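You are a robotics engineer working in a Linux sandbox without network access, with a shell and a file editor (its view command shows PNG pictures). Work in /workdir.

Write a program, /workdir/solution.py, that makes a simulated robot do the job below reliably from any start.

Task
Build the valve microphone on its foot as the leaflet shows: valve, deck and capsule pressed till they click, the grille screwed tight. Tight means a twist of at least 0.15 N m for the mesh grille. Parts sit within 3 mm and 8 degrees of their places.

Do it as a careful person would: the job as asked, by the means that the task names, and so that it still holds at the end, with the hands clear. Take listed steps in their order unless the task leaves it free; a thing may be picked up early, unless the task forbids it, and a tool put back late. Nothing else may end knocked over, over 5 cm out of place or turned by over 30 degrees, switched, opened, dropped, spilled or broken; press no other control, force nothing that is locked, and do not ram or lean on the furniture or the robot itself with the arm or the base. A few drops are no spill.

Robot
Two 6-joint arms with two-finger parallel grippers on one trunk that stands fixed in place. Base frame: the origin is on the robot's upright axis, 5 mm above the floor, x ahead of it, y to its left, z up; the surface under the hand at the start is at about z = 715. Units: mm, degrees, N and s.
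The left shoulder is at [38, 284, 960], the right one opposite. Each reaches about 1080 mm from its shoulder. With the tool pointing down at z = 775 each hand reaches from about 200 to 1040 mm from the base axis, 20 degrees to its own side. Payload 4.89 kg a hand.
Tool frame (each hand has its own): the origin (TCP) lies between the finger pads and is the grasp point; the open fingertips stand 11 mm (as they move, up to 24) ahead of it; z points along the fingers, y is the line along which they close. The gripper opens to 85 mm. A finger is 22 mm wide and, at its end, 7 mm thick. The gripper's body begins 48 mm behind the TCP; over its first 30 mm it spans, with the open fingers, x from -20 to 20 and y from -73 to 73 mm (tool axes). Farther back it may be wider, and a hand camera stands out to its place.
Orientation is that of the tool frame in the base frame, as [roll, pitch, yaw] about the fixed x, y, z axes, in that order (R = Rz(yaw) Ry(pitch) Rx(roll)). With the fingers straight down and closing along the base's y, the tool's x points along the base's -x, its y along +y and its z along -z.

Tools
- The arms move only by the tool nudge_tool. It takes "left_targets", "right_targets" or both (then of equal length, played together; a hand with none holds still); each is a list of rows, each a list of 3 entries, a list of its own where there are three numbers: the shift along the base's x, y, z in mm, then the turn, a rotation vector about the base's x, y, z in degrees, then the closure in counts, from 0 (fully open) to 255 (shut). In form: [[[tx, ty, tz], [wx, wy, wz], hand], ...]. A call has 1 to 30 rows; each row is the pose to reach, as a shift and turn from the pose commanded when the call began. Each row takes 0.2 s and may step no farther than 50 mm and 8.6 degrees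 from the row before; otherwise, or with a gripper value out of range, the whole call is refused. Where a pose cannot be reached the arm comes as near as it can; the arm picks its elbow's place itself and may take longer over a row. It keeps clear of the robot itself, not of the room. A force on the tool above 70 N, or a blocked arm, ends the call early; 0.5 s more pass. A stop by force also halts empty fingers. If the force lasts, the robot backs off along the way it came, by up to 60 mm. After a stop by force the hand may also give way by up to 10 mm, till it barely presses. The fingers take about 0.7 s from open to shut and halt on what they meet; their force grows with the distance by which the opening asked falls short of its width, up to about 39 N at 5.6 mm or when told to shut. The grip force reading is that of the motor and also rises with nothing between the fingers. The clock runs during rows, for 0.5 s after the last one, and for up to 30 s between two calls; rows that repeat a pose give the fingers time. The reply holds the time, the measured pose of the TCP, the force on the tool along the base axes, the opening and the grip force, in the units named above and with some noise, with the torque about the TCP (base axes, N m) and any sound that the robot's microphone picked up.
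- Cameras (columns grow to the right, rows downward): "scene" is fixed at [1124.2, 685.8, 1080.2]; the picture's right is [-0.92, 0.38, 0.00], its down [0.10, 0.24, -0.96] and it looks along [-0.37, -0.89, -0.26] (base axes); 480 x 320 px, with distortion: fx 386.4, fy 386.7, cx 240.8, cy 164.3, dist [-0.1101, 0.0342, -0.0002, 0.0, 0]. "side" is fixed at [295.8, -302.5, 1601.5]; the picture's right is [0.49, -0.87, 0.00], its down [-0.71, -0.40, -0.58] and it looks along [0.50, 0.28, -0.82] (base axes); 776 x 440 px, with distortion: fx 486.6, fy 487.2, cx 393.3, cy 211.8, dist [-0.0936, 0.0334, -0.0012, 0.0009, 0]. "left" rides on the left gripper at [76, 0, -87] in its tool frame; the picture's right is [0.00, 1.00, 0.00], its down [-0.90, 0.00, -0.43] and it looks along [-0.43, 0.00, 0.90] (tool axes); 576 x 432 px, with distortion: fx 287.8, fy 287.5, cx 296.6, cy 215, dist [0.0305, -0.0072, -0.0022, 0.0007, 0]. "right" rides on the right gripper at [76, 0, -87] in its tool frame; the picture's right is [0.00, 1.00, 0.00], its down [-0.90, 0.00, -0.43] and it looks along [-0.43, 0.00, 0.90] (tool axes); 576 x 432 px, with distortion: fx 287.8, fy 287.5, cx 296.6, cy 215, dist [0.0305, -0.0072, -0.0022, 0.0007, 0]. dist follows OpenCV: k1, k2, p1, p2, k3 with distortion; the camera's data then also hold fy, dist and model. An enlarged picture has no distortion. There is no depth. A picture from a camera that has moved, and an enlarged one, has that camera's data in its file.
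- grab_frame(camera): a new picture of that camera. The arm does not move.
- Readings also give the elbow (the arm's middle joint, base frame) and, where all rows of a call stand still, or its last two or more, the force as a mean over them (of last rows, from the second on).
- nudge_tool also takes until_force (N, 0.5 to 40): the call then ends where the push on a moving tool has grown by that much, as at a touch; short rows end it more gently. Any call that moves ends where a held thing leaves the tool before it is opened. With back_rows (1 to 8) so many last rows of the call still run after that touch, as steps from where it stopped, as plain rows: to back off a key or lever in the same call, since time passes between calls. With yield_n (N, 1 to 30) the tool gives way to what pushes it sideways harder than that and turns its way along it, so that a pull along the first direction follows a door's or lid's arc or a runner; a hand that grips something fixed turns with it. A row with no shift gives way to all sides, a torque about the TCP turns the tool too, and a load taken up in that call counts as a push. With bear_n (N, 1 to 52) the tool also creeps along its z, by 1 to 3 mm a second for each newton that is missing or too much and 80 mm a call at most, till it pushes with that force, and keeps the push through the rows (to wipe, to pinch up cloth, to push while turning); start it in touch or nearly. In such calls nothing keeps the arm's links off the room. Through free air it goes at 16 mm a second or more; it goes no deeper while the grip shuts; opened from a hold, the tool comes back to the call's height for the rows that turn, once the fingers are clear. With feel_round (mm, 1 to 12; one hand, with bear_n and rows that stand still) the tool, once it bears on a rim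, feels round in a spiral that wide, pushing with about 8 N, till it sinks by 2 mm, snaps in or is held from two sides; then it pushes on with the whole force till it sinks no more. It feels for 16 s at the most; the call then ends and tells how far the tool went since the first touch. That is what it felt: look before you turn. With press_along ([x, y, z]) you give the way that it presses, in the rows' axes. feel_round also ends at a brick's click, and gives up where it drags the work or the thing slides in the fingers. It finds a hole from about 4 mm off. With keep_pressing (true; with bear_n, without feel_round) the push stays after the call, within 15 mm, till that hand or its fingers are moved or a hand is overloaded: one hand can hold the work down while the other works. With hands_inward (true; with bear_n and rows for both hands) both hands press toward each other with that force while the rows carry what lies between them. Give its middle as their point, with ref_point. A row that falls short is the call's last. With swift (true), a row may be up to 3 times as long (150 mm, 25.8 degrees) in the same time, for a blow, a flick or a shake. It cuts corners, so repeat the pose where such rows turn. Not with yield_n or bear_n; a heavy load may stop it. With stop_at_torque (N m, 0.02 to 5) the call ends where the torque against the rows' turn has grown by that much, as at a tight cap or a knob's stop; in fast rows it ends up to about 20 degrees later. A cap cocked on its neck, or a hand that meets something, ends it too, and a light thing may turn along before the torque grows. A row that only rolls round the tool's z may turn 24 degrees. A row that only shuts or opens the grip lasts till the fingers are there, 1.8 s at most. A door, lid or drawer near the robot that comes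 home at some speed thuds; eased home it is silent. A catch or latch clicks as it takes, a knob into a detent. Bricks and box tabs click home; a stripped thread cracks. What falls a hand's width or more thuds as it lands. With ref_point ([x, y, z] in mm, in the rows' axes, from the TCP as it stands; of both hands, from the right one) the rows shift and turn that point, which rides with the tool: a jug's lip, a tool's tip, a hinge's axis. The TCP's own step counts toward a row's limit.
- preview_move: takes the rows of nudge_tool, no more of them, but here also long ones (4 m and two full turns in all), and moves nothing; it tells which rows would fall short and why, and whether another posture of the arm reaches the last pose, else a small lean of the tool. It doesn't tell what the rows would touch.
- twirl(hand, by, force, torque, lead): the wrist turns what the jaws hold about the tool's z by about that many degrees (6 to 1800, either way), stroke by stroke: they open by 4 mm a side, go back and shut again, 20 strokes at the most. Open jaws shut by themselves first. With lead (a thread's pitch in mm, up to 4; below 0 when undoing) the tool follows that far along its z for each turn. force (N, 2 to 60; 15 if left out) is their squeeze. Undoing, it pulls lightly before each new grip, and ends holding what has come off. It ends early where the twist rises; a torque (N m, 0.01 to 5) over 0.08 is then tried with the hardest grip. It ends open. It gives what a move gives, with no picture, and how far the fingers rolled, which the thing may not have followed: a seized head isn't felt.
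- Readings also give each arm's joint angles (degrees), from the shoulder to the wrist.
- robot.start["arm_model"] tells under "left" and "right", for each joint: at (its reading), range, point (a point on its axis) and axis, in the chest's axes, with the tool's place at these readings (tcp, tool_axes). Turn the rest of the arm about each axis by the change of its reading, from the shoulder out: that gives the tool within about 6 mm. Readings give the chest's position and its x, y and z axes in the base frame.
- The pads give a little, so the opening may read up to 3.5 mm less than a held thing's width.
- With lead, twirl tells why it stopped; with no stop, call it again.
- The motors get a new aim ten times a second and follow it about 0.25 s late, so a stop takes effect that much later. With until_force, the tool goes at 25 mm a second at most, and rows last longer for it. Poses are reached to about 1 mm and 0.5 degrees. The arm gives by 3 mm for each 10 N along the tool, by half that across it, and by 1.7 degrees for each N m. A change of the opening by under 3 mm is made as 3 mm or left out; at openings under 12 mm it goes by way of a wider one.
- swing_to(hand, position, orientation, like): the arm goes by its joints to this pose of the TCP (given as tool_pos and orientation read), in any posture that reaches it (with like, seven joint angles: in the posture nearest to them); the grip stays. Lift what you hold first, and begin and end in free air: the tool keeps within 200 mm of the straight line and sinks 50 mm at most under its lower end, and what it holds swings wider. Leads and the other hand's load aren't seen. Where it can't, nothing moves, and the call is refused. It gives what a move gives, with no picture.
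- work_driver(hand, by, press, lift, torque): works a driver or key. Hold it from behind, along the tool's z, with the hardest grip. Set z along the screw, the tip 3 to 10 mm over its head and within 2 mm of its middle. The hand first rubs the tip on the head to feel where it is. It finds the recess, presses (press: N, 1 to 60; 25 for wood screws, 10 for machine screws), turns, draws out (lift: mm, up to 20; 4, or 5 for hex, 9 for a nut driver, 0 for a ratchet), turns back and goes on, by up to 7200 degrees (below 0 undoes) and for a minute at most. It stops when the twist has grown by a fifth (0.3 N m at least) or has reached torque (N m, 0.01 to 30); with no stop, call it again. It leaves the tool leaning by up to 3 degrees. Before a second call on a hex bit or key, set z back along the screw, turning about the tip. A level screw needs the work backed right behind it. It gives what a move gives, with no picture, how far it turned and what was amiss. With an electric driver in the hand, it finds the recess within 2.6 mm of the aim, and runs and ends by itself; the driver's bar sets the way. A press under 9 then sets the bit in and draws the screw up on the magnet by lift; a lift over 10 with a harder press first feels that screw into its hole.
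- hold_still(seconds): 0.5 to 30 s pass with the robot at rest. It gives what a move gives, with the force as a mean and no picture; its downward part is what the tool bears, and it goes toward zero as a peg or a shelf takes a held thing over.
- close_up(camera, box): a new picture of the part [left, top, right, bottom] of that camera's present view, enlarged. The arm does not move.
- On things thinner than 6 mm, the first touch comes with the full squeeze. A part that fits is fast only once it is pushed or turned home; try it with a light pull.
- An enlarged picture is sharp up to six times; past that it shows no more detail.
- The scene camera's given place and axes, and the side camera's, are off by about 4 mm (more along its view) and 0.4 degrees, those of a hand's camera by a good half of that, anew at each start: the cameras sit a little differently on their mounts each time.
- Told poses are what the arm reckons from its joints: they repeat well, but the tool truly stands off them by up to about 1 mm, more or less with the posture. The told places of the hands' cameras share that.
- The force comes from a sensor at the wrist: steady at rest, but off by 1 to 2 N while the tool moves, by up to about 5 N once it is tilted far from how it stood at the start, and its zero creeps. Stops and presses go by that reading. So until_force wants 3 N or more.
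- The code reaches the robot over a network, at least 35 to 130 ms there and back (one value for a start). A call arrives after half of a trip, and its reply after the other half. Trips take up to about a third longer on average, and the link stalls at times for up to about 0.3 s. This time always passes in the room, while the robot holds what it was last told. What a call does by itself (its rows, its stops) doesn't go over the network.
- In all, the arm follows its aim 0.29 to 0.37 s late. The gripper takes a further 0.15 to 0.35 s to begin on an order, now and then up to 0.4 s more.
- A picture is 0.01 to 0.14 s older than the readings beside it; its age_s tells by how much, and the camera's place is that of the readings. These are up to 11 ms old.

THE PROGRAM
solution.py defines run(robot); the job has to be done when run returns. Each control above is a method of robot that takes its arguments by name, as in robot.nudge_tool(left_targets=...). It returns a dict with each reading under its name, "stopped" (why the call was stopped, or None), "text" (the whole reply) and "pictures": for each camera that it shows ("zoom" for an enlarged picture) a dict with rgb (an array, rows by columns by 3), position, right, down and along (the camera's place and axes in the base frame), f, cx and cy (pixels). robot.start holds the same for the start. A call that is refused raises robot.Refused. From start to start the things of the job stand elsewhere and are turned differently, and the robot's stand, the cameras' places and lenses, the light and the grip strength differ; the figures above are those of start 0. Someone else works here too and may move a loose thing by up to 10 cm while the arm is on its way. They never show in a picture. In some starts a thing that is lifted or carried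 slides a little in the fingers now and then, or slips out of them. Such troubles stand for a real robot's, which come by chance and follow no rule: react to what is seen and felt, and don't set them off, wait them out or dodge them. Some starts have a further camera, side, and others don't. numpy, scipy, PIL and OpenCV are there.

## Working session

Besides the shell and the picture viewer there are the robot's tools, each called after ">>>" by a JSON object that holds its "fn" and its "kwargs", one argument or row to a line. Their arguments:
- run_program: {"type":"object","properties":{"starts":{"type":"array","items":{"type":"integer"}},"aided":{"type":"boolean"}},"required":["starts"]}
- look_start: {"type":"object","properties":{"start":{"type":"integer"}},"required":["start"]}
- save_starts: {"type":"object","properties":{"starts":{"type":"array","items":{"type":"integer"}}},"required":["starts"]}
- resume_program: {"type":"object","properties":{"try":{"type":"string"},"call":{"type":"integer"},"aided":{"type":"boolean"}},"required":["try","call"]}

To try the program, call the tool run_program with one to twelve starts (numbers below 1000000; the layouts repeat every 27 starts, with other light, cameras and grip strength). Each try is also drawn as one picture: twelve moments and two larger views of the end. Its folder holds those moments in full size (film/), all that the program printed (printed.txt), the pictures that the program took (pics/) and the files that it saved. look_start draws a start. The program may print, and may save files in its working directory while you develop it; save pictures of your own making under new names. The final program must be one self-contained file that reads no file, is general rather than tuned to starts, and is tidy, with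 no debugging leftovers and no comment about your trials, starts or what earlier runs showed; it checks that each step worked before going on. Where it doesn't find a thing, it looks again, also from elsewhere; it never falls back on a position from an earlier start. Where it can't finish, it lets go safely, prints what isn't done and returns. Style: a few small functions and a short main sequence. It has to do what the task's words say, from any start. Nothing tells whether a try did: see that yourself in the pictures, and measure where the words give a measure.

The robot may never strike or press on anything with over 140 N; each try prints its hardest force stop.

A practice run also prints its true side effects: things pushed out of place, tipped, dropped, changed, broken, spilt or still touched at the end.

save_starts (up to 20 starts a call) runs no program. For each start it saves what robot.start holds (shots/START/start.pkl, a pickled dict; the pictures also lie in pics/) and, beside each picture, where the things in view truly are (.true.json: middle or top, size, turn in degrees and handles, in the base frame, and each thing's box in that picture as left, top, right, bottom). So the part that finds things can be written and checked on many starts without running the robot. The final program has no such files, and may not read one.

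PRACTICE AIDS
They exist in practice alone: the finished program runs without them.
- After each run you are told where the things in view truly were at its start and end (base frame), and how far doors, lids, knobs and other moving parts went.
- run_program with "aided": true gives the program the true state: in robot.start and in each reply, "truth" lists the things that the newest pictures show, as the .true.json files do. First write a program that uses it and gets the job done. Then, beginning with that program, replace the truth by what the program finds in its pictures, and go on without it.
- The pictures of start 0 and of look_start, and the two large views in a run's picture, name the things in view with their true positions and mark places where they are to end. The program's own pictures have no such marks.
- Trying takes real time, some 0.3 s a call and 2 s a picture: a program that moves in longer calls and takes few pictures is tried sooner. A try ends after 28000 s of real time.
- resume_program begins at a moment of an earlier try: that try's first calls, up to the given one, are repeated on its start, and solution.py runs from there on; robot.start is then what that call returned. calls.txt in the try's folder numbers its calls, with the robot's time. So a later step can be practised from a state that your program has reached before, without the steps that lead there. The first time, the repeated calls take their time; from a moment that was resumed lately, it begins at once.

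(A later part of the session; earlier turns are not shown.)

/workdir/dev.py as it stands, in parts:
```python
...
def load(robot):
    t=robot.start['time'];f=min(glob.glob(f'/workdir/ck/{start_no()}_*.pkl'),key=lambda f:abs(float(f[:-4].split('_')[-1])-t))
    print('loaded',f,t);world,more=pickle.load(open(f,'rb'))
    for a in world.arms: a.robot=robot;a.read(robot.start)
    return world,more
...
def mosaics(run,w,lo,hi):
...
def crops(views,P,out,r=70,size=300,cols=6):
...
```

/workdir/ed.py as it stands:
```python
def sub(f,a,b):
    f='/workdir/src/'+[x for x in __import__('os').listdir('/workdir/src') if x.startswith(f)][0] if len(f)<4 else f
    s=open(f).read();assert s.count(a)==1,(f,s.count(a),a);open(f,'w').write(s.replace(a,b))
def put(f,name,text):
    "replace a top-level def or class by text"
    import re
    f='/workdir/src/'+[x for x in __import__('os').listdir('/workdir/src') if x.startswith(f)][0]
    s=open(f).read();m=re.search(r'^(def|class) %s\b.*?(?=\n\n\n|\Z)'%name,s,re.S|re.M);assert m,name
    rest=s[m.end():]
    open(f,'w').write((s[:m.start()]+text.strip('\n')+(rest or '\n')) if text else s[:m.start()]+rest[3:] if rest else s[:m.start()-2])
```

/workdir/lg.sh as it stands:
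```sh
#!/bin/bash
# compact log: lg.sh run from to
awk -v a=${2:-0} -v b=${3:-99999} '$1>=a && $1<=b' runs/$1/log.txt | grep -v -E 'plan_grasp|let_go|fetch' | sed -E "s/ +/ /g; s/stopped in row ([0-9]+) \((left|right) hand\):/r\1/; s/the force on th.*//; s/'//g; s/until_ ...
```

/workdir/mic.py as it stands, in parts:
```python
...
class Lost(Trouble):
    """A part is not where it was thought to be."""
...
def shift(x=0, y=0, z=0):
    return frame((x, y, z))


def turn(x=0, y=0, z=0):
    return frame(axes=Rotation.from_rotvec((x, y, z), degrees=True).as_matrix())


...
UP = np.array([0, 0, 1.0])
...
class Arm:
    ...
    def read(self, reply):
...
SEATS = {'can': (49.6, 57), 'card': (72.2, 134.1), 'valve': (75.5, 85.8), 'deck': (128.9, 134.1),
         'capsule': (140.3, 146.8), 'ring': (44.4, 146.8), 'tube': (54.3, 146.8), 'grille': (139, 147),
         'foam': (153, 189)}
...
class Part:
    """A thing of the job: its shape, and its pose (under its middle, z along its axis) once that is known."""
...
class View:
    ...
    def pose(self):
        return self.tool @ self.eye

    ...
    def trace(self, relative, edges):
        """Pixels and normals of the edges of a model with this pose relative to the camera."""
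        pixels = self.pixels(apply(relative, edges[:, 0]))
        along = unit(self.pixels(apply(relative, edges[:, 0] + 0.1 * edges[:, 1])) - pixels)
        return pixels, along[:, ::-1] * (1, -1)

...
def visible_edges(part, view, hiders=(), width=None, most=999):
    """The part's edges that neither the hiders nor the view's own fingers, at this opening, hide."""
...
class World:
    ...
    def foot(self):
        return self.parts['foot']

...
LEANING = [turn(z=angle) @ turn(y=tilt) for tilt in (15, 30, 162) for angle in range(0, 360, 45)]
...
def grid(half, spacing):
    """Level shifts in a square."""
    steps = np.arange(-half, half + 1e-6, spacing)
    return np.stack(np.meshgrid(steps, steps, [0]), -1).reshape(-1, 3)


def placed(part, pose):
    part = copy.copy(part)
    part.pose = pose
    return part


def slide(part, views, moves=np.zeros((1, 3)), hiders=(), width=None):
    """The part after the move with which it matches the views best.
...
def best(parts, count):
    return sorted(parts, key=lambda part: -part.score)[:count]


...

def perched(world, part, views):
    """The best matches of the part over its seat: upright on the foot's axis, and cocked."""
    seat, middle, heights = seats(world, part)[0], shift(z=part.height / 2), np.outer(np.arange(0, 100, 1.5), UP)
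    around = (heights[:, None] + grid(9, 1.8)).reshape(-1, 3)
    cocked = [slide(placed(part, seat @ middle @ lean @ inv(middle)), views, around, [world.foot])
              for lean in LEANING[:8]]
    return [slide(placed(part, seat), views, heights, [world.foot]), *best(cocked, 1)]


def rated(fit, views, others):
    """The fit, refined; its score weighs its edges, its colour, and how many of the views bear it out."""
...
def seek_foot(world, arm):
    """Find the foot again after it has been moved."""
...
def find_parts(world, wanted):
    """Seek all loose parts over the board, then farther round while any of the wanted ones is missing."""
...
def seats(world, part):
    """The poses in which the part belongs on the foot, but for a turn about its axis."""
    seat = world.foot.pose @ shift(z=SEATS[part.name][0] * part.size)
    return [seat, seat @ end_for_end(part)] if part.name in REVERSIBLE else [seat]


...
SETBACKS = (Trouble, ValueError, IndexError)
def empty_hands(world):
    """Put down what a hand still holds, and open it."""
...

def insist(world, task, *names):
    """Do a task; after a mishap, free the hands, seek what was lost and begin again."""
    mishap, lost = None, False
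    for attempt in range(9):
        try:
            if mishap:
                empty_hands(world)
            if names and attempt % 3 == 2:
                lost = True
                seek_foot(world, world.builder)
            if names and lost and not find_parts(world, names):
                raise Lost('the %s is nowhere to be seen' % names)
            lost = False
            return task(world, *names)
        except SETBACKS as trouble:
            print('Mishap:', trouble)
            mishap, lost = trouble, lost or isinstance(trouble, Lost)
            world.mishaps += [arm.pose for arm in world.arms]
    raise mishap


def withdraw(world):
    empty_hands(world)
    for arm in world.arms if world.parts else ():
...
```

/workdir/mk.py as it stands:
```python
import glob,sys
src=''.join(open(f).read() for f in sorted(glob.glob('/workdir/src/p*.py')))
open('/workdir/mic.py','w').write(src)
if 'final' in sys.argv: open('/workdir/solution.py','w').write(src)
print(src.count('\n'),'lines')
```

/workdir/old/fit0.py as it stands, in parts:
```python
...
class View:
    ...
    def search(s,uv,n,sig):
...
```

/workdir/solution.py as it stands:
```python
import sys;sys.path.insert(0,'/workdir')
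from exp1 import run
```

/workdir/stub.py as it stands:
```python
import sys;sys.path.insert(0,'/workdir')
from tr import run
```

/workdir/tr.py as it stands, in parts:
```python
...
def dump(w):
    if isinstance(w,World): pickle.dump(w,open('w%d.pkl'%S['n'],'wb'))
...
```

>>> {"fn": "run_program", "kwargs": {
  "starts": [142]
}}

```text
start 142: the program ran to its end; ended at 224 s after 154 calls; force stops 0; side effects: none; picture: runs/106_start142/film.png
truly, at the start (base frame, mm): transformer can middle [757.0, 416.0, 731.0], turned -156.0 degrees; round circuit card middle [937.0, 545.0, 727.0], turned -47.0 degrees; trim ring middle [639.0, 235.0, 734.0], turned 94.0 degrees; body tube middle [766.0, 122.0, 774.0], turned 159.0 degrees; foam windscreen middle [856.0, 158.0, 758.0], turned -132.0 degrees; miniature valve middle [901.0, 371.0, 755.0], turned -132.0 degrees; capsule deck middle [1038.0, 304.0, 741.0], turned 82.0 degrees; microphone capsule middle [950.0, 129.0, 729.0], turned -111.0 degrees; mesh grille middle [654.0, 97.0, 745.0], turned 176.0 degrees; coiled lead middle [863.0, -258.0, 1130.0], turned -42.0 degrees; yellow duster middle [753.0, -68.0, 737.0], its own corners [[692.0, -138.0, 720.0], [750.0, -50.0, 720.0], [867.0, -40.0, 720.0], [748.0, -172.0, 720.0]], 30% lying open; microphone foot middle [831.0, 293.0, 800.0], turned -132.0 degrees
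truly, at the end (base frame, mm): transformer can middle [757.0, 416.0, 731.0], turned -156.0 degrees; round circuit card middle [937.0, 545.0, 727.0], turned -47.0 degrees; trim ring middle [639.0, 235.0, 734.0], turned 94.0 degrees; body tube middle [766.0, 122.0, 774.0], turned 159.0 degrees; foam windscreen middle [856.0, 158.0, 758.0], turned -132.0 degrees; miniature valve middle [901.0, 371.0, 755.0], turned -132.0 degrees; capsule deck middle [1038.0, 304.0, 741.0], turned 82.0 degrees; microphone capsule middle [950.0, 129.0, 729.0], turned -111.0 degrees; mesh grille middle [654.0, 97.0, 745.0], turned 176.0 degrees; capsule holder middle [978.0, 302.0, 737.0], turned -132.0 degrees; microphone foot middle [831.0, 293.0, 800.0], turned -132.0 degrees; microphone job board middle [851.0, 276.0, 726.0], turned -132.0 degrees
EXC RuntimeError('stop')
built 0 t 224.2 real 238 can@154 MB 267
```

>>> {"fn": "resume_program", "kwargs": {
  "try": "104_start133",
  "call": 431
}}

```text
start 133: the program ran to its end; ended at 1011 s after 132 calls; force stops 0; side effects: none; picture: runs/107_start133/film.png
truly, at the start (base frame, mm): transformer can middle [923.0, 149.0, 737.0], turned -110.0 degrees; round circuit card middle [755.0, 0.0, 733.0], turned 100.0 degrees; trim ring middle [659.0, -121.0, 726.0], turned 112.0 degrees; body tube middle [793.0, -132.0, 768.0], turned 123.0 degrees; foam windscreen middle [881.0, -160.0, 752.0], turned -136.0 degrees; miniature valve middle [934.0, 44.0, 748.0], turned -136.0 degrees; capsule deck middle [782.0, 73.0, 722.0], turned -65.0 degrees; microphone capsule middle [1007.0, 165.0, 723.0], turned 154.0 degrees; mesh grille middle [641.0, -229.0, 738.0], turned -148.0 degrees; yellow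 duster middle [761.0, -380.0, 731.0], its own corners [[695.0, -447.0, 714.0], [759.0, -362.0, 714.0], [876.0, -360.0, 714.0], [749.0, -484.0, 714.0]], 30% lying open; microphone foot middle [863.0, -26.0, 793.0], turned -136.0 degrees; coiled lead middle [858.0, -578.0, 1123.0], turned -46.0 degrees; microphone job board middle [881.0, -44.0, 719.0], turned -136.0 degrees
truly, at the end (base frame, mm): transformer can middle [864.0, -27.0, 787.0], turned -20.0 degrees; round circuit card middle [864.0, -27.0, 805.0], turned -136.0 degrees; trim ring middle [864.0, -27.0, 775.0], turned -159.0 degrees; body tube middle [865.0, -26.0, 822.0], turned 120.0 degrees; foam windscreen middle [881.0, -160.0, 752.0], turned -136.0 degrees; miniature valve middle [864.0, -27.0, 823.0], turned -63.0 degrees; capsule deck middle [864.0, -27.0, 863.0], turned 45.0 degrees; microphone capsule middle [864.0, -27.0, 875.0], turned 145.0 degrees; mesh grille middle [864.0, -27.0, 889.0], turned 131.0 degrees; microphone foot middle [864.0, -27.0, 793.0], turned -136.0 degrees; microphone job board middle [882.0, -45.0, 719.0], turned -136.0 degrees; capsule holder middle [1007.0, -30.0, 731.0], turned -136.0 degrees; microphone leaflet middle [1151.0, -227.0, 846.0], turned -132.0 degrees
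EXC RuntimeError('exp done')
built 7 t 1010.9 real 962 gril@432 MB 157
```

```bash
cd /workdir; W=170 ./lg.sh 107_start133 470 2000 | grep -v -E "uf: 4|bear_n: 5\}|bear_n: 12\}" | cut -c1-150 | tail -75; grep heard runs/107_start133/log.txt | cut -c1-150
```

```text
 470 808.2 fit#22 fit_in_hand grille 1 0.59 [-0.05 0.06 0.02] [-0.02 -0.08 -0.] sw -0.52
 470 808.2 fit#23 fit_in_hand grille 1 0.59 [-0.07 0.06 0.02] [-0.02 -0.07 -0.] sw -0.52
 471 808.2 fit#24 check_foot foot 1 0.78 [0.17 0.21 0.05] [-0. 0. -0.96] sw 0.02
 479 819.0 check_seat left grille 9.00
 480 819.0 fit#25 check_seat grille 1 0.69 [-0.28 0.23 0.21] [0.02 -0.05 -0.] sw -0.44
 480 819.0 screw left grille
 482 822.4 stroke 15 [0.23 0.12 -0.97]
 486 829.7 > l {bear_n: 22} [861.8,-27.3,939.6] F [-0.2,0.2,22.9] M [0.13,0.17,0.02] w 32.9 
 487 834.2 > l {bear_n: 22,stop_at_torque: 0.09375} [863.0,-25.1,939.3] F [-0.2,-2.3,22.2] M [0.28,0.16,-0.02] w 31.6 
 489 837.5 > l {} [862.9,-25.1,957.6] F [-0.6,-1.1,1.2] M [0.2,-0.08,0.02] w 32.4 r1 the held thing left the tool; the commanded pose is now the measu
 489 837.5 twist -0.04 owed 0
 494 849.2 > l {bear_n: 22} [861.0,-27.7,939.9] F [-1.2,-1.3,21.8] M [0.07,0.2,0.01] w 30.8 
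 495 854.4 > l {bear_n: 22,stop_at_torque: 0.09375} [862.9,-24.3,939.3] F [-3.4,-0.4,22.8] M [0.26,0.18,0.04] w 31.2 
 497 857.1 twist 0.05 owed 0
 502 867.8 > l {bear_n: 22} [861.5,-27.5,939.3] F [-0.1,1.2,22.1] M [0.09,0.23,-0.01] w 30.8 
 503 872.4 > l {bear_n: 22,stop_at_torque: 0.09375} [863.1,-24.9,938.8] F [-2.5,-1.2,22.2] M [0.24,0.02,0.06] w 30.8 
 505 875.9 > l {} [862.8,-25.2,957.6] F [-1.1,-1.1,1.3] M [0.19,-0.13,0.03] w 33.1 r1 the held thing left the tool; the commanded pose is now the meas
 505 875.9 twist 0.03 owed 0
 510 887.0 > l {bear_n: 22} [861.8,-27.5,939.3] F [-1.4,-0.8,20.8] M [0.06,0.23,0.02] w 30.0 
 511 891.8 > l {bear_n: 22,stop_at_torque: 0.09375} [862.8,-24.2,939.0] F [-1.6,-1.3,22.2] M [0.26,0.18,0.0] w 30.0 
 513 894.8 > l {} [862.9,-25.1,956.3] F [-0.5,-1.2,0.9] M [0.2,-0.04,0.0] w 30.0 r1 the held thing left the tool; the commanded pose is now the measur
 513 894.8 twist 0.0 owed 0
 518 906.1 > l {bear_n: 22} [861.7,-27.7,938.9] F [-0.7,-1.3,22.1] M [0.09,0.2,0.04] w 30.0 
 519 910.7 > l {bear_n: 22,stop_at_torque: 0.09375} [863.3,-24.3,938.5] F [-2.5,-0.9,22.9] M [0.24,-0.02,0.05] w 30.4 
 521 913.8 > l {} [862.4,-24.5,956.5] F [-0.3,-0.7,0.6] M [0.13,-0.02,0.0] w 31.9 r1 the held thing left the tool; the commanded pose is now the measu
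 521 913.8 twist 0.05 owed 0
 526 925.1 > l {bear_n: 22} [861.4,-27.9,938.4] F [0.1,-1.1,22.9] M [0.06,0.28,0.06] w 32.4 
 527 928.9 > l {bear_n: 22,stop_at_torque: 0.09375} [863.1,-24.3,938.0] F [-2.7,-1.1,23.1] M [0.32,0.05,0.02] w 32.4 
 529 932.0 twist 0.02 owed 0
 534 942.7 > l {bear_n: 22} [862.5,-27.5,937.7] F [-1.0,1.2,22.1] M [0.06,0.17,0.02] w 32.4 
 535 947.0 > heard: pop l {bear_n: 22,stop_at_torque: 0.09375} [862.6,-23.3,937.3] F [-1.4,1.1,22.3] M [0.26,0.04,0.02] w 30.4 
 537 950.1 > heard: snap l {} [862.6,-24.6,954.8] F [0.1,-0.9,0.6] M [0.15,0.02,-0.02] w 32.9 r1 the held thing left the tool; the commanded pose is n
 537 950.1 twist 0.04 owed 0
 542 961.4 > l {bear_n: 22} [861.8,-27.6,937.5] F [0.3,-1.9,21.6] M [-0.02,0.11,0.01] w 30.8 
 543 966.4 > heard: pop l {bear_n: 22,stop_at_torque: 0.09375} [863.0,-23.7,937.0] F [-2.0,1.0,22.0] M [0.31,0.05,0.01] w 30.4 
 545 969.5 > heard: snap l {} [862.8,-24.7,954.4] F [-0.8,-1.4,0.8] M [0.2,-0.09,0.02] w 30.4 r1 the held thing left the tool; the commanded pose is n
 545 969.5 twist -0.01 owed 0
 550 980.8 > l {bear_n: 22} [862.1,-27.8,937.2] F [2.0,-0.3,21.5] M [0.0,0.09,0.02] w 31.2 
 551 985.5 > heard: pop l {bear_n: 22,stop_at_torque: 0.09375} [862.9,-24.2,936.8] F [-1.2,0.3,22.7] M [0.31,0.0,0.04] w 30.4 
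 553 988.5 > heard: snap l {} [862.2,-25.0,954.0] F [-0.9,-0.7,1.1] M [0.14,-0.1,0.01] w 31.2 r1 the held thing left the tool; the commanded pose is n
 553 988.5 twist 0.03 owed 0
 558 999.8 > l {bear_n: 22} [862.0,-27.6,937.1] F [-0.8,1.6,23.1] M [-0.06,0.18,-0.01] w 30.8 
 559 1004.8 > heard: pop l {bear_n: 22,stop_at_torque: 0.09375} [863.1,-24.0,937.3] F [-0.4,-1.3,4.1] M [0.24,0.02,-0.01] w 30.0 r12 the torque grew b
 561 1007.8 twist -0.01 owed 1
 563 1010.9 Traceback (most recent call last):
 535  947.0   > heard: pop l {'bear_n': 22, 'stop_at_torque': 0.09375} [862.6, -23.3, 937.3] F [-1.4, 1.1, 22.3] M [0.26, 0.04, 0.02] w 30.4 
 537  950.1   > heard: snap l {} [862.6, -24.6, 954.8] F [0.1, -0.9, 0.6] M [0.15, 0.02, -0.02] w 32.9 stopped in row 1 (left hand): the held thing le
 543  966.4   > heard: pop l {'bear_n': 22, 'stop_at_torque': 0.09375} [863.0, -23.7, 937.0] F [-2.0, 1.0, 22.0] M [0.31, 0.05, 0.01] w 30.4 
 545  969.5   > heard: snap l {} [862.8, -24.7, 954.4] F [-0.8, -1.4, 0.8] M [0.2, -0.09, 0.02] w 30.4 stopped in row 1 (left hand): the held thing le
 551  985.5   > heard: pop l {'bear_n': 22, 'stop_at_torque': 0.09375} [862.9, -24.2, 936.8] F [-1.2, 0.3, 22.7] M [0.31, 0.0, 0.04] w 30.4 
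 553  988.5   > heard: snap l {} [862.2, -25.0, 954.0] F [-0.9, -0.7, 1.1] M [0.14, -0.1, 0.01] w 31.2 stopped in row 1 (left hand): the held thing le
 559 1004.8   > heard: pop l {'bear_n': 22, 'stop_at_torque': 0.09375} [863.1, -24.0, 937.3] F [-0.4, -1.3, 4.1] M [0.24, 0.02, -0.01] w 30.0 stopped 
```

```bash
cd /workdir; cat > t66.py <<'E'
import glob,re
for f in sorted(glob.glob('runs/09[0-9]*/log.txt')+glob.glob('runs/10[0-4]*/log.txt')):
    L=open(f).read().split('\n');sec=None;deck=None;pops=[];ins=False;pos=None;res=0
    for l in L:
        if '=====' in l: sec=l.split()[-1]
        if sec in('deck','capsule') and 'snap' in l and deck is None: deck=re.search(r'\{(.*?)\}',l).group(1)
        if 'screw ' in l: ins=True
        if 'reseat_deck' in l: res+=1
        if ins and sec=='grille' and 'bear_n' in l and not pos: pos=re.search(r'\} \[(.*?)\]',l).group(1)
        if ins and 'heard' in l: pops.append(('P' if 'pop' in l else 's')+(re.findall(r"bear_n': (\d+)",l) or [''])[0])
    if ins and (pops or not deck or not re.search('(28|36|44|52)',deck)): print(f[5:-8],deck,pos,' '.join(pops[:12]),'reseat',res)
E
python3 t66.py; sed -n 28,36p src/p2*.py; cat src/p8*.py | sed -n 1,175p
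```

```text
091_start72 'bear_n': 20 879.4, 200.4, 947.1  reseat 0
091_start73 'until_force': 9 804.1, -15.9, 940.9  reseat 0
091_start87 'bear_n': 20 801.8, -86.3, 948.4  reseat 0
091_start89 'until_force': 4 735.5, -68.0, 925.5  reseat 0
091_start90 'until_force': 4 736.1, -131.1, 920.1 P14 s reseat 0
091_start95 'bear_n': 20 769.0, -176.7, 953.9 P14 s P14 s reseat 0
091_start97 'bear_n': 20 805.6, -250.1, 945.9  reseat 0
092_start85 'bear_n': 12 804.1, -306.8, 951.5  reseat 0
092_start86 'bear_n': 12 866.2, 232.2, 929.7  reseat 0
092_start93 'until_force': 9 820.5, 340.1, 944.9  reseat 0
092_start94 'until_force': 9 790.7, -116.6, 939.6  reseat 0
092_start95 'bear_n': 20 769.6, -176.4, 953.9  reseat 0
092_start97 'bear_n': 20 806.0, -250.2, 946.0  reseat 0
098_start25 'until_force': 9 861.1, -25.5, 938.8  reseat 0
098_start26 'bear_n': 20 784.4, -66.4, 948.7  reseat 0
098_start47 'bear_n': 20 875.1, 206.8, 945.0 s12 reseat 1
098_start52 'bear_n': 28 862.6, -26.5, 939.7 P14 s reseat 0
098_start53 'bear_n': 44 784.7, -67.7, 948.1 P14 s reseat 0
099_start50 'bear_n': 9, 'feel_round': 1.5 727.4, -217.8, 945.8 s reseat 0
099_start51 'until_force': 4 761.3, -67.6, 950.9  reseat 0
099_start74 'until_force': 4 874.6, 210.3, 947.1  reseat 0
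099_start75 'bear_n': 20 862.5, 150.8, 944.2  reseat 0
099_start76 'until_force': 9 807.1, -308.3, 945.3  reseat 0
099_start78 'bear_n': 12 761.8, -66.2, 951.1 P14 s reseat 0
099_start79 'until_force': 4 863.9, -26.6, 940.5  reseat 0
099_start80 'bear_n': 12 784.1, -67.6, 946.8  reseat 0
100_start100 'bear_n': 9, 'feel_round': 1.5 806.2, -15.1, 941.3  reseat 0
100_start103 'until_force': 9 807.4, -306.8, 945.4 P14 s reseat 0
100_start104 'bear_n': 12 728.0, -217.7, 946.2  reseat 0
100_start105 'until_force': 9 763.4, -66.2, 950.8  reseat 0
100_start106 'bear_n': 20 861.6, -25.8, 940.5  reseat 0
100_start49 'bear_n': 36 807.9, -307.5, 945.1 s reseat 0
100_start75 'bear_n': 20 863.4, 151.4, 943.3  reseat 0
101_start108 'bear_n': 20 812.8, -58.0, 953.4 s12 reseat 1
101_start110 'until_force': 9 767.4, 224.3, 931.2  reseat 0
101_start115 'bear_n': 36 833.3, 292.5, 947.2 s36 reseat 1
101_start116 'bear_n': 12 736.0, -67.9, 926.1 P12 s P12 s P12 s12 reseat 1
102_start117 'bear_n': 20 736.1, -131.6, 919.6  reseat 0
102_start118 'until_force': 9 728.3, -80.1, 939.1  reseat 0
102_start119 'bear_n': 20 759.0, -124.0, 962.7 P s reseat 0
102_start120 'until_force': 9 820.2, 340.0, 944.9  reseat 0
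102_start121 'bear_n': 12 789.2, -116.8, 940.4  reseat 0
102_start122 'bear_n': 20 770.0, -175.7, 954.1 P14 s reseat 0
102_start124 'until_force': 9 806.5, -251.6, 945.9  reseat 0
102_start125 'bear_n': 20 753.7, -59.6, 946.9 P14 s reseat 0
103_start119 'bear_n': 20 758.5, -123.0, 962.6  reseat 0
103_start124 'until_force': 4 806.5, -251.5, 945.9  reseat 0
103_start128 'bear_n': 9, 'feel_round': 2.5 872.4, 208.7, 945.5  reseat 0
103_start131 'bear_n': 9, 'feel_round': 2.5 727.3, -217.7, 945.4  reseat 0
103_start132 'bear_n': 12 761.9, -66.4, 951.2  reseat 0
104_start114 'bear_n': 9, 'feel_round': 1.5 802.5, -86.3, 948.8  reseat 0
104_start133 'until_force': 9 861.6, -26.4, 938.8 P12 s P14 s P14 s12 P12 s12 P14 s12 P14 s12 reseat 8
104_start140 'bear_n': 20 864.3, 232.2, 930.6 s20 P12 s reseat 1
    'ring': [(AXIS, True, [(20.6, 0, 1), (24.2, 0, 1), (24.2, 9.8, 1), (20.6, 9.8, 1), (20.6, 0, 0)])],
    'tube': [(AXIS, True, [(20.6, 0, 1), (24, 0, 1), (24, 83.5, 1), (20.6, 83.5, 1), (20.6, 0, 0)])],
    'grille': [(AXIS, True, [(20, 0, 1), (24.28, 0, 1), (24.28, 10.2, 1), (24.28, 39.7, 1), (21.95, 45.4, 1),
                             (12, 49.6, 0), (0, 50, 0), (0, 42, 0), (20, 42, 0), (20, 0, 0)])],
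    'foam': [(AXIS, True, [(24.8, 0, 1), (29.47, 0, 1), (29.47, 35.8, 1), (27, 43.8, 0), (18.9, 49.8, 0), (0, 52, 0),
                           (0, 36, 0), (24.8, 36, 0), (24.8, 0, 0)])],
    'holder': [(AXIS, True, [(6, 0, 0), (12, 0, 1), (12, 9.5, 1), (6, 9.5, 1), (6, 0, 0)])],
}



# ---------------------------------------------------------------- choosing grasps

# For each part: the radius that the pads hold, how near they may come to the end that lies away
# from the hand, whether that end is the part's top, and how little such a hold is liked.
HOLDS = {'can': [(10.54, 9.5, False, 0), (10.54, 14.8, False, 1), (10.54, 6, True, 1)],
         'card': [(11.8, 4.2, False, 0), (11.8, 8.5, False, 15), (19.67, 7, True, 1)],
         'valve': [(8.93, 18, False, 0), (8.93, 18, True, 1)],
         'deck': [(19.75, 2.5, False, 0), (19.75, 8, False, 10), (19.75, 13, False, 25), (19.75, 2.5, True, 1)],
         'capsule': [(14.95, 8.6, False, 0), (14.95, 13, False, 15), (14.95, 2, True, 1)],
         'ring': [(24.2, 1.4, False, 0), (24.2, 1.4, True, 0), (24.2, 5, False, 20), (24.2, 5, True, 20)],
         'tube': [(24, 50, False, 0), (24, 50, True, 0)],
         'grille': [(24.28, 14, False, 0), (24.28, 22, True, 1)],
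         'foam': [(29.47, 18, False, 0), (29.47, 24, True, 1)]}

# How the pads may lie on a part: the tool's tilt against the part's axis, where that axis crosses the
# pads (off their middle, and in from their end), and how little such a grip is liked.
TILTS = [(0, 0, 3.5, 0)] + [(sign * tilt, sign * aside, depth, cost) for tilt, aside, depth, cost in (
    (8, 2, 3.5, 1.5), (15, 3.75, 3.5, 3), (22, 5.5, 3.5, 4.5), (30, 7.5, 3.5, 6), (36, 7.5, 3.5, 7.5),
    (42, 7.5, 3.5, 9), (45, 0, 3.5, 13), (52, 7.5, 3.5, 15), (60, 0, 3.5, 20), (75, 0, 4, 25),
    (90, 0, 7, 30), (90, 0, 3, 35)) for sign in (1, -1)]
BEARINGS = np.array([turn(z=angle) for angle in np.arange(0, 360, 7.5)])
HALF_TURN = len(BEARINGS) // 2
NEVER, OPENING, STANDOFF = 1000, 11, 50

Grip = collections.namedtuple('Grip', 'pose width cost kind')


def pads_at(low, width, tilt, aside, depth):
    """The tool's pose in a part's frame, with the pads' lowest point at height low."""
    height = low + 3.5 + (7.5 - abs(aside)) * abs(np.sin(np.radians(tilt)))
    return shift(z=height) @ DOWN @ turn(y=-tilt) @ shift(-aside, 0, depth - fingertip(width))


def end_for_end(part):
    return shift(z=part.height) @ turn(y=180)


def grips(part):
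    """The ways to hold the part, each at bearing zero, the best first; the last of them are by its two ends."""
    options = []
    for (radius, low, top, extra), (*tilt, cost) in itertools.product(HOLDS[part.name], TILTS):
        width = 2 * radius * part.size
        pose = (end_for_end(part) if top else turn()) @ pads_at(low * part.size, width, *tilt)
        options.append(Grip(pose, width, cost + extra, (part.name, len(options))))
    for way in (90, -90) if part.height + OPENING < 85 else ():
        pose = shift(z=part.height / 2) @ turn(x=way) @ shift(z=0.65 * part.radius - fingertip(part.height))
        options.append(Grip(pose, part.height, 50, (part.name, len(options))))
    return sorted(options, key=lambda grip: grip.cost)


def awkwardness(world, arm, poses, width, rise, ignore=(), back=STANDOFF):
    """How tight it is to grip or let go at these tool poses, and to rise from there; NEVER if too tight."""
    backs = [poses @ shift(z=-z) for z in np.linspace(0, back, 4)]
    rises = [shift(z=z) @ poses for z in np.linspace(0, rise, int(rise / 25) + 2)]
    joints = joints_for(arm.side, np.array(backs + rises))
    room = np.where(np.isnan(joints).any((0, 2)), 0, 20.0)
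    for k, q in enumerate(joints):
        alive, opened = room > 1.5, k < len(backs) and width > 0
        if alive.any():
            room[alive] = np.minimum(room[alive], world.clearance(arm, q[alive], width + OPENING * opened, ignore))
    spare = np.nan_to_num(np.minimum(joints - JOINT_RANGE[0], JOINT_RANGE[1] - joints).min((0, 2)))
    lean = 1 + poses[:, 2, 2]
    failed = sum(norm((poses - pose) * (60, 60, 60, 1), axis=(1, 2)) < 40 for pose in world.mishaps)
    return np.where(room > 1.5, 40 / np.maximum(room, 1.5) + 30 / (3 + spare) + 30 * lean ** 2 + 20 * failed, NEVER)


def spins(pose):
    """The pose, turned about the vertical to all bearings."""
    return shift(*pose[:3, 3]) @ BEARINGS @ frame(axes=pose[:3, :3])


def on_foot(world, pose):
    return norm((pose - world.foot.pose)[:2, 3]) < world.foot.radius


def headroom(world, part, pose):
    """How far the part has to rise from this pose to be free."""
    lowest = apply(pose, part.rim)[:, 2].min()
    return max(45, on_foot(world, pose) * (world.foot.pose[2, 3] + world.foot.height + 20 - lowest))


def plan_grasp(world, arm, part, goals):
    """The best grip with which the arm can take the part to one of these poses, however turned; else None."""
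    chosen, outlooks = Grip(None, 0, NEVER, None), [outlook(world, part, spins(goal)) for goal in goals]
    for grip in grips(part):
        if grip.cost + 4 + np.min(outlooks) > chosen.cost:
            break
        taking = grip.cost + 3 * world.uses[grip.kind] ** 2 + awkwardness(
            world, arm, part.pose @ BEARINGS @ grip.pose, grip.width, headroom(world, part, part.pose), [part.name])
        for goal, later in zip(goals, outlooks):
            if taking.min() + later.min() + 2 > chosen.cost or (on_foot(world, goal) and abs(grip.pose[2, 2]) < 0.6):
                continue
            giving = later + awkwardness(world, arm, spins(goal) @ grip.pose, grip.width, headroom(world, part, goal),
                                         [part.name])
            keyed = part.spin_known and on_foot(world, goal)
            costs = taking + (np.minimum(giving, np.roll(giving, HALF_TURN)) if keyed else giving.min())
            if costs.min() < chosen.cost:
                chosen = grip._replace(pose=BEARINGS[costs.argmin()] @ grip.pose, cost=costs.min())
    return chosen if chosen.cost < NEVER else None


def outlook(world, part, poses):
    """How awkward it would be to take the part up again from these poses, by its top, and to set it upright."""
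    if abs(poses[0, 2, 2]) > 0.3:
        return np.zeros(len(poses))
    radius, low, *_ = np.multiply(HOLDS[part.name][0], part.size)
    poses = np.array([shift(*pose[:3, 3]) @ turn(z=bearing(pose[:3, 2])) @ turn(y=90) for pose in poses])
    ends = [turn(), end_for_end(part)][:1 + (part.name in REVERSIBLE)]
    holds = [end @ turn(z=spin) @ pads_at(low, 2 * radius, tilt, 0, 3.5)
             for end in ends for spin in (0, 180) for tilt in (45, -45)]
    return np.min([awkwardness(world, world.builder, poses @ hold, 2 * radius, 45, [part.name, *SIDES])
                   for hold in holds], 0).clip(0, 100)


def seats(world, part):
    """The poses in which the part belongs on the foot, but for a turn about its axis."""
    seat = world.foot.pose @ shift(z=SEATS[part.name][0] * part.size)
    return [seat, seat @ end_for_end(part)] if part.name in REVERSIBLE else [seat]


def free_spots(world, arm, part):
    """A few places on the bench where this arm can put the part down and the building arm has room."""
    spots = world.foot.pose[:3, 3] + grid(400, 20)
    spots = spots[[cv2.pointPolygonTest(world.ground, spot[:2].tolist(), False) > 0 for spot in spots]]
    spots[:, 2] = world.level(spots)
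    spots = spots[(world.level(spots[:, None] + grid(1, 2) * (part.reach + 6)) == spots[:, 2:]).all(1)]
    room = np.min([norm((spots - other.middle)[:, :2], axis=1) - other.reach for other in world.others(part)], 0)
    merit = np.minimum(room - part.radius, 90)
    above = np.array([shift(*spot + UP * 60) @ BEARINGS[::12] @ DOWN for spot in spots])
    for worker in {arm, world.builder}:
        joints = joints_for(worker.side, above)
        merit += np.clip(world.clearance(worker, joints, ignore=[*SIDES, *BODIES]).max(1), -20, 30)
        merit -= 0.1 * np.maximum(norm(spots - arm_base(worker.side), axis=1) - 750, 0)
    chosen = []
    for spot in spots[np.argsort(-merit)]:
        if all(norm(spot - other) > 70 for other in chosen):
            chosen.append(spot)
    return chosen[:3]


def rests(part):
    """The tilts at which the part may be put down: upright, or on its side; from there a card falls upright."""
    side = 65 if part.name == 'card' else 90
    return (0,), (side, -side)


def stands(world, arm, part, tilts):
    """Poses at free spots in which the part rests with its axis tilted by so much."""
    poses = [turn(y=tilt) @ shift(z=-part.height / 2) for tilt in tilts]
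    return [shift(*spot - UP * apply(pose, part.rim)[:, 2].min()) @ pose
            for spot in free_spots(world, arm, part) for pose in poses]
```

```bash
cd /workdir; grep -n "def mosaics" -A22 dev.py; cat t60.py | head -30; ls ck/142*
```

```text
102:def mosaics(run,w,lo,hi):
103-    "the look_closely views of these calls"
104-    C=[(int(l.split()[0]),l.split()[-1]) for l in open(f'/workdir/runs/{run}/calls.txt') if l[0].isdigit()]
105-    Z=sorted(int(os.path.basename(f)[:-9]) for f in glob.glob(f'/workdir/runs/{run}/pics/*_zoom.png'))
106-    idx=dict(zip([n for n,k in C if k=='close_up'],Z));out=[]
107-    for k,g in itertools.groupby([c for c in C if lo<=c[0]<=hi],lambda c:c[1]):
108-        g=[n for n,_ in g]
109-        if k=='close_up' and len(g)==7:
110-            f=json.load(open(f'/workdir/runs/{run}/pics/{idx[g[0]]:03d}_zoom.json'))
111-            a=copy.copy(min(w.arms,key=lambda a:np.isnan(joints_for(a.side,camera_pose(f)@inv(a.told_eye),4)).any()+.1*(a is not w.builder)))
112-            a.pose=camera_pose(f)@inv(a.told_eye);it=iter(g);a.photograph=lambda box:pic(run,idx[next(it)],a);out.append(a.look_closely())
113-    return out
114-def crops(views,P,out,r=70,size=300,cols=6):
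115-    ims=[]
116-    for v in views:
117-        s=apply(inv(v.pose),np.array([P],float));uv=v.pixels(s)[0];k=size/2/(r*v.f/s[0,2])
118-        im=(np.sqrt(v.rgb[...,::-1]/255)*255).astype('u1')
119-        ims.append(cv2.warpAffine(im,np.array([[k,0,size/2-k*uv[0]],[0,k,size/2-k*uv[1]]]),(size,size)))
120-    while len(ims)%cols: ims.append(0*ims[0])
121-    cv2.imwrite(out,np.vstack([np.hstack(ims[k:k+cols]) for k in range(0,len(ims),cols)]))
"replay recognition of saved surveys, compare with what the run found"
import os;os.environ['OPENBLAS_NUM_THREADS']='1'
from dev import *
import sys,time
cv2.setNumThreads(1)
for run in sys.argv[1:]:
    d='runs/'+run;t0=time.time()
    n=int(d.split('start')[1]);L=open(d+'/log.txt').read();t=re.findall(r'(\d+) +([\d.]+)\s+CHECKPOINT',L)
    w=pickle.load(open(f'ck/{n}_{t[0][1]}.pkl','rb'))[0];c0=int(re.findall(r'(\d+) +[\d.]+\s+find_parts',L)[0])
    V=mosaics(run,w,c0,int(t[0][0]))[:6];places=w.foot.pose[:3,3]+grid(600,100);places=places[w.beyond_board(places)<200]
    old=w.parts;w.parts={'foot':w.foot};recognise(w,w.to_do+['holder'],V,places,.83);out=[]
    for k in [*SEATS,'holder']:
        p,o=w.parts.get(k),old.get(k)
        if not p: out.append(k+' MISSING');continue
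        e=(norm(p.middle-o.middle),np.degrees(np.arccos(np.clip((abs if k in (*REVERSIBLE,'holder') else float)(p.pose[:3,2]@o.pose[:3,2]),-1,1)))) if o else (99,99)
        out.append('%s %.2f'%(k[:3],p.score)+(' DIFF %.0f/%.0f'%e if e[0]>2 or e[1]>8 else ''))
    print(run,*out,'%.0fs'%(time.time()-t0),flush=True)
ck/142_224.2.pkl
```

```bash
cd /workdir; cat > e2.py <<'E'
from ed import *
put('p6','perched','''def perched(world, part, views):
    """The best matches of the part over its seat: upright, cocked about its middle, and leaning from its lower end."""
    seat, middle, heights = seats(world, part)[0], shift(z=part.height / 2), np.outer(np.arange(0, 100, 1.5), UP)
    around = (heights[:, None] + grid(9, 1.8)).reshape(-1, 3)
    poses = [middle @ lean @ inv(middle) for lean in LEANING[:8]] + LEANING[:16]
    poses += [turn(z=angle) @ turn(y=tilt) for tilt in (30, 45) for angle in np.arange(22.5, 360, 45)]
    cocked = [slide(placed(part, seat @ pose), views, around[::2], [world.foot]) for pose in poses]
    return [slide(placed(part, seat), views, heights, [world.foot]), *best(cocked, 3)]
''')
E
python3 e2.py; python3 mk.py; cat > t67.py <<'E'
from dev import *
import time
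w=pickle.load(open('ck/142_224.2.pkl','rb'))[0]
w.parts={'foot':Part('foot',w.size,w.foot.pose,tuple(SEATS)[:8])}
V=mosaics('105_start142',w,464,540);print(len(V),w.to_do)
t=time.time();ims=[]
for f in perched(w,Part('foam',w.size),V):
    r=rated(copy.copy(f),V,[w.foot]);print(f.middle,round(f.score,2),r.middle,r.pose[:3,2],round(r.score,2),round(r.evidence),r.swell)
print(time.time()-t)
r=best([rated(f,V,[w.foot]) for f in perched(w,Part('foam',w.size),V)],1)[0]
for v in V:
    for q in v.trace(inv(v.pose)@r.pose,visible_edges(r,v,[w.foot],85,most=90))[0] if len(visible_edges(r,v,[w.foot],85)) else []: cv2.circle(v.rgb,tuple(np.round(q).astype(int).tolist()),1,(0,255,0),-1)
crops(V,r.middle,'v/a.png',60,260,5)
E
python3 t67.py
```

```text
1923 lines
9 ['foam']
[831.52 292.59 916.43] 0.15 [831.57 293.68 918.63] [-0.03  0.06  1.  ] 0.46 -34 0.010403068368565457
[847.   300.13 932.39] 0.54 [847.32 299.85 930.86] [0.49 0.22 0.85] 1.38 356 -0.18949450670594656
[846.52 298.91 932.69] 0.4 [846.94 299.62 931.22] [0.56 0.25 0.79] 1.01 286 0.2682490269061758
[847.5  298.84 930.89] 0.35 [847.7  299.83 930.63] [0.43 0.23 0.87] 1.03 301 0.23213043659927993
3.280404567718506
```

View /workdir/v/a.png

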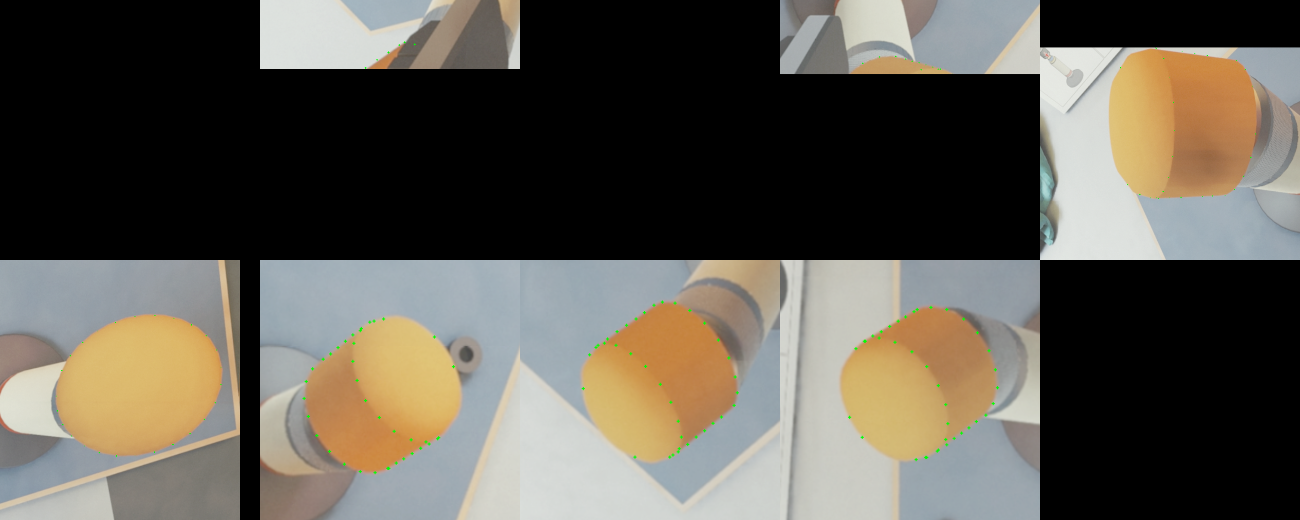

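```bash
cd /workdir; cat > e3.py <<'E'
from ed import *
put('p6','perched','''def perched(world, part, views):
    """The best matches of the part over its seat: upright, cocked about its middle, and leaning from its lower end."""
    seat, middle, heights = seats(world, part)[0], shift(z=part.height / 2), np.outer(np.arange(0, 100, 1.5), UP)
    around = (heights[:, None] + grid(9, 1.8)).reshape(-1, 3)[::2]
    poses = ([middle @ lean @ inv(middle) for lean in LEANING[:8]]
             + [turn(z=angle) @ turn(y=tilt) for tilt in (17, 30, 43) for angle in range(0, 360, 24)])
    cocked = [slide(placed(part, seat @ pose), views, around, [world.foot]) for pose in poses]
    return [slide(placed(part, seat), views, heights, [world.foot]), *best(cocked, 3)]
''')
put('p9','insist','''def insist(world, task, *names):
    """Do a task; after a mishap, free the hands, seek what was lost and begin again."""
    mishap, lost, searches_in_vain = None, False, 0
    for attempt in range(9):
        try:
            if mishap:
                empty_hands(world)
            if names and attempt % 3 == 2:
                lost = True
                seek_foot(world, world.builder)
            if names and lost and not find_parts(world, names):
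                searches_in_vain += 1
                raise Lost('the %s is nowhere to be seen' % names)
            lost = False
            return task(world, *names)
        except SETBACKS as trouble:
            print('Mishap:', trouble)
            mishap, lost = trouble, lost or isinstance(trouble, Lost)
            world.mishaps += [arm.pose for arm in world.arms]
        if searches_in_vain == 3:
            break
    raise mishap
''')
E
python3 e3.py; python3 mk.py; cat > exp2.py <<'E'
import tr
from tr import *
w,n=pickle.load(open('/workdir/ck/142_224.2.pkl','rb'))
foam=w.parts['foam'];foam.pose=shift(z=190)@w.foot.pose
w.parts={'foot':Part('foot',w.size,w.foot.pose,tuple(SEATS)[:8]),'foam':foam,**({'holder':w.parts['holder']} if 'holder' in w.parts else {})}
pickle.dump((w,464),open('/workdir/ck/142_795.1.pkl','wb'))
E
python3 exp2.py; cp stub.py solution.py
```

```text
1926 lines
```

>>> {"fn": "resume_program", "kwargs": {
  "try": "105_start142",
  "call": 464
}}

```text
start 142: the program ran to its end; ended at 983 s after 143 calls; force stops 0; side effects: none; picture: runs/108_start142/film.png
truly, at the start (base frame, mm): transformer can middle [757.0, 416.0, 731.0], turned -156.0 degrees; round circuit card middle [937.0, 545.0, 727.0], turned -47.0 degrees; trim ring middle [639.0, 235.0, 734.0], turned 94.0 degrees; body tube middle [766.0, 122.0, 774.0], turned 159.0 degrees; foam windscreen middle [856.0, 158.0, 758.0], turned -132.0 degrees; miniature valve middle [901.0, 371.0, 755.0], turned -132.0 degrees; capsule deck middle [1038.0, 304.0, 741.0], turned 82.0 degrees; microphone capsule middle [950.0, 129.0, 729.0], turned -111.0 degrees; mesh grille middle [654.0, 97.0, 745.0], turned 176.0 degrees; coiled lead middle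 [863.0, -258.0, 1130.0], turned -42.0 degrees; yellow duster middle [753.0, -68.0, 737.0], its own corners [[692.0, -138.0, 720.0], [750.0, -50.0, 720.0], [867.0, -40.0, 720.0], [748.0, -172.0, 720.0]], 30% lying open; microphone foot middle [831.0, 293.0, 800.0], turned -132.0 degrees
truly, at the end (base frame, mm): transformer can middle [832.0, 293.0, 794.0], turned 155.0 degrees; round circuit card middle [831.0, 293.0, 812.0], turned 48.0 degrees; trim ring middle [831.0, 293.0, 782.0], turned 5.0 degrees; body tube middle [832.0, 293.0, 829.0], turned 162.0 degrees; foam windscreen middle [832.0, 294.0, 913.0], turned -132.0 degrees; miniature valve middle [831.0, 293.0, 831.0], turned -157.0 degrees; capsule deck middle [832.0, 293.0, 871.0], turned 49.0 degrees; microphone capsule middle [832.0, 293.0, 883.0], turned -114.0 degrees; mesh grille middle [832.0, 293.0, 898.0], turned -27.0 degrees; coiled lead middle [863.0, -258.0, 1130.0], turned -42.0 degrees
Mishap: the foam is not on the foot
built 9 t 983.3 real 1004 foam@465 MB 279
```

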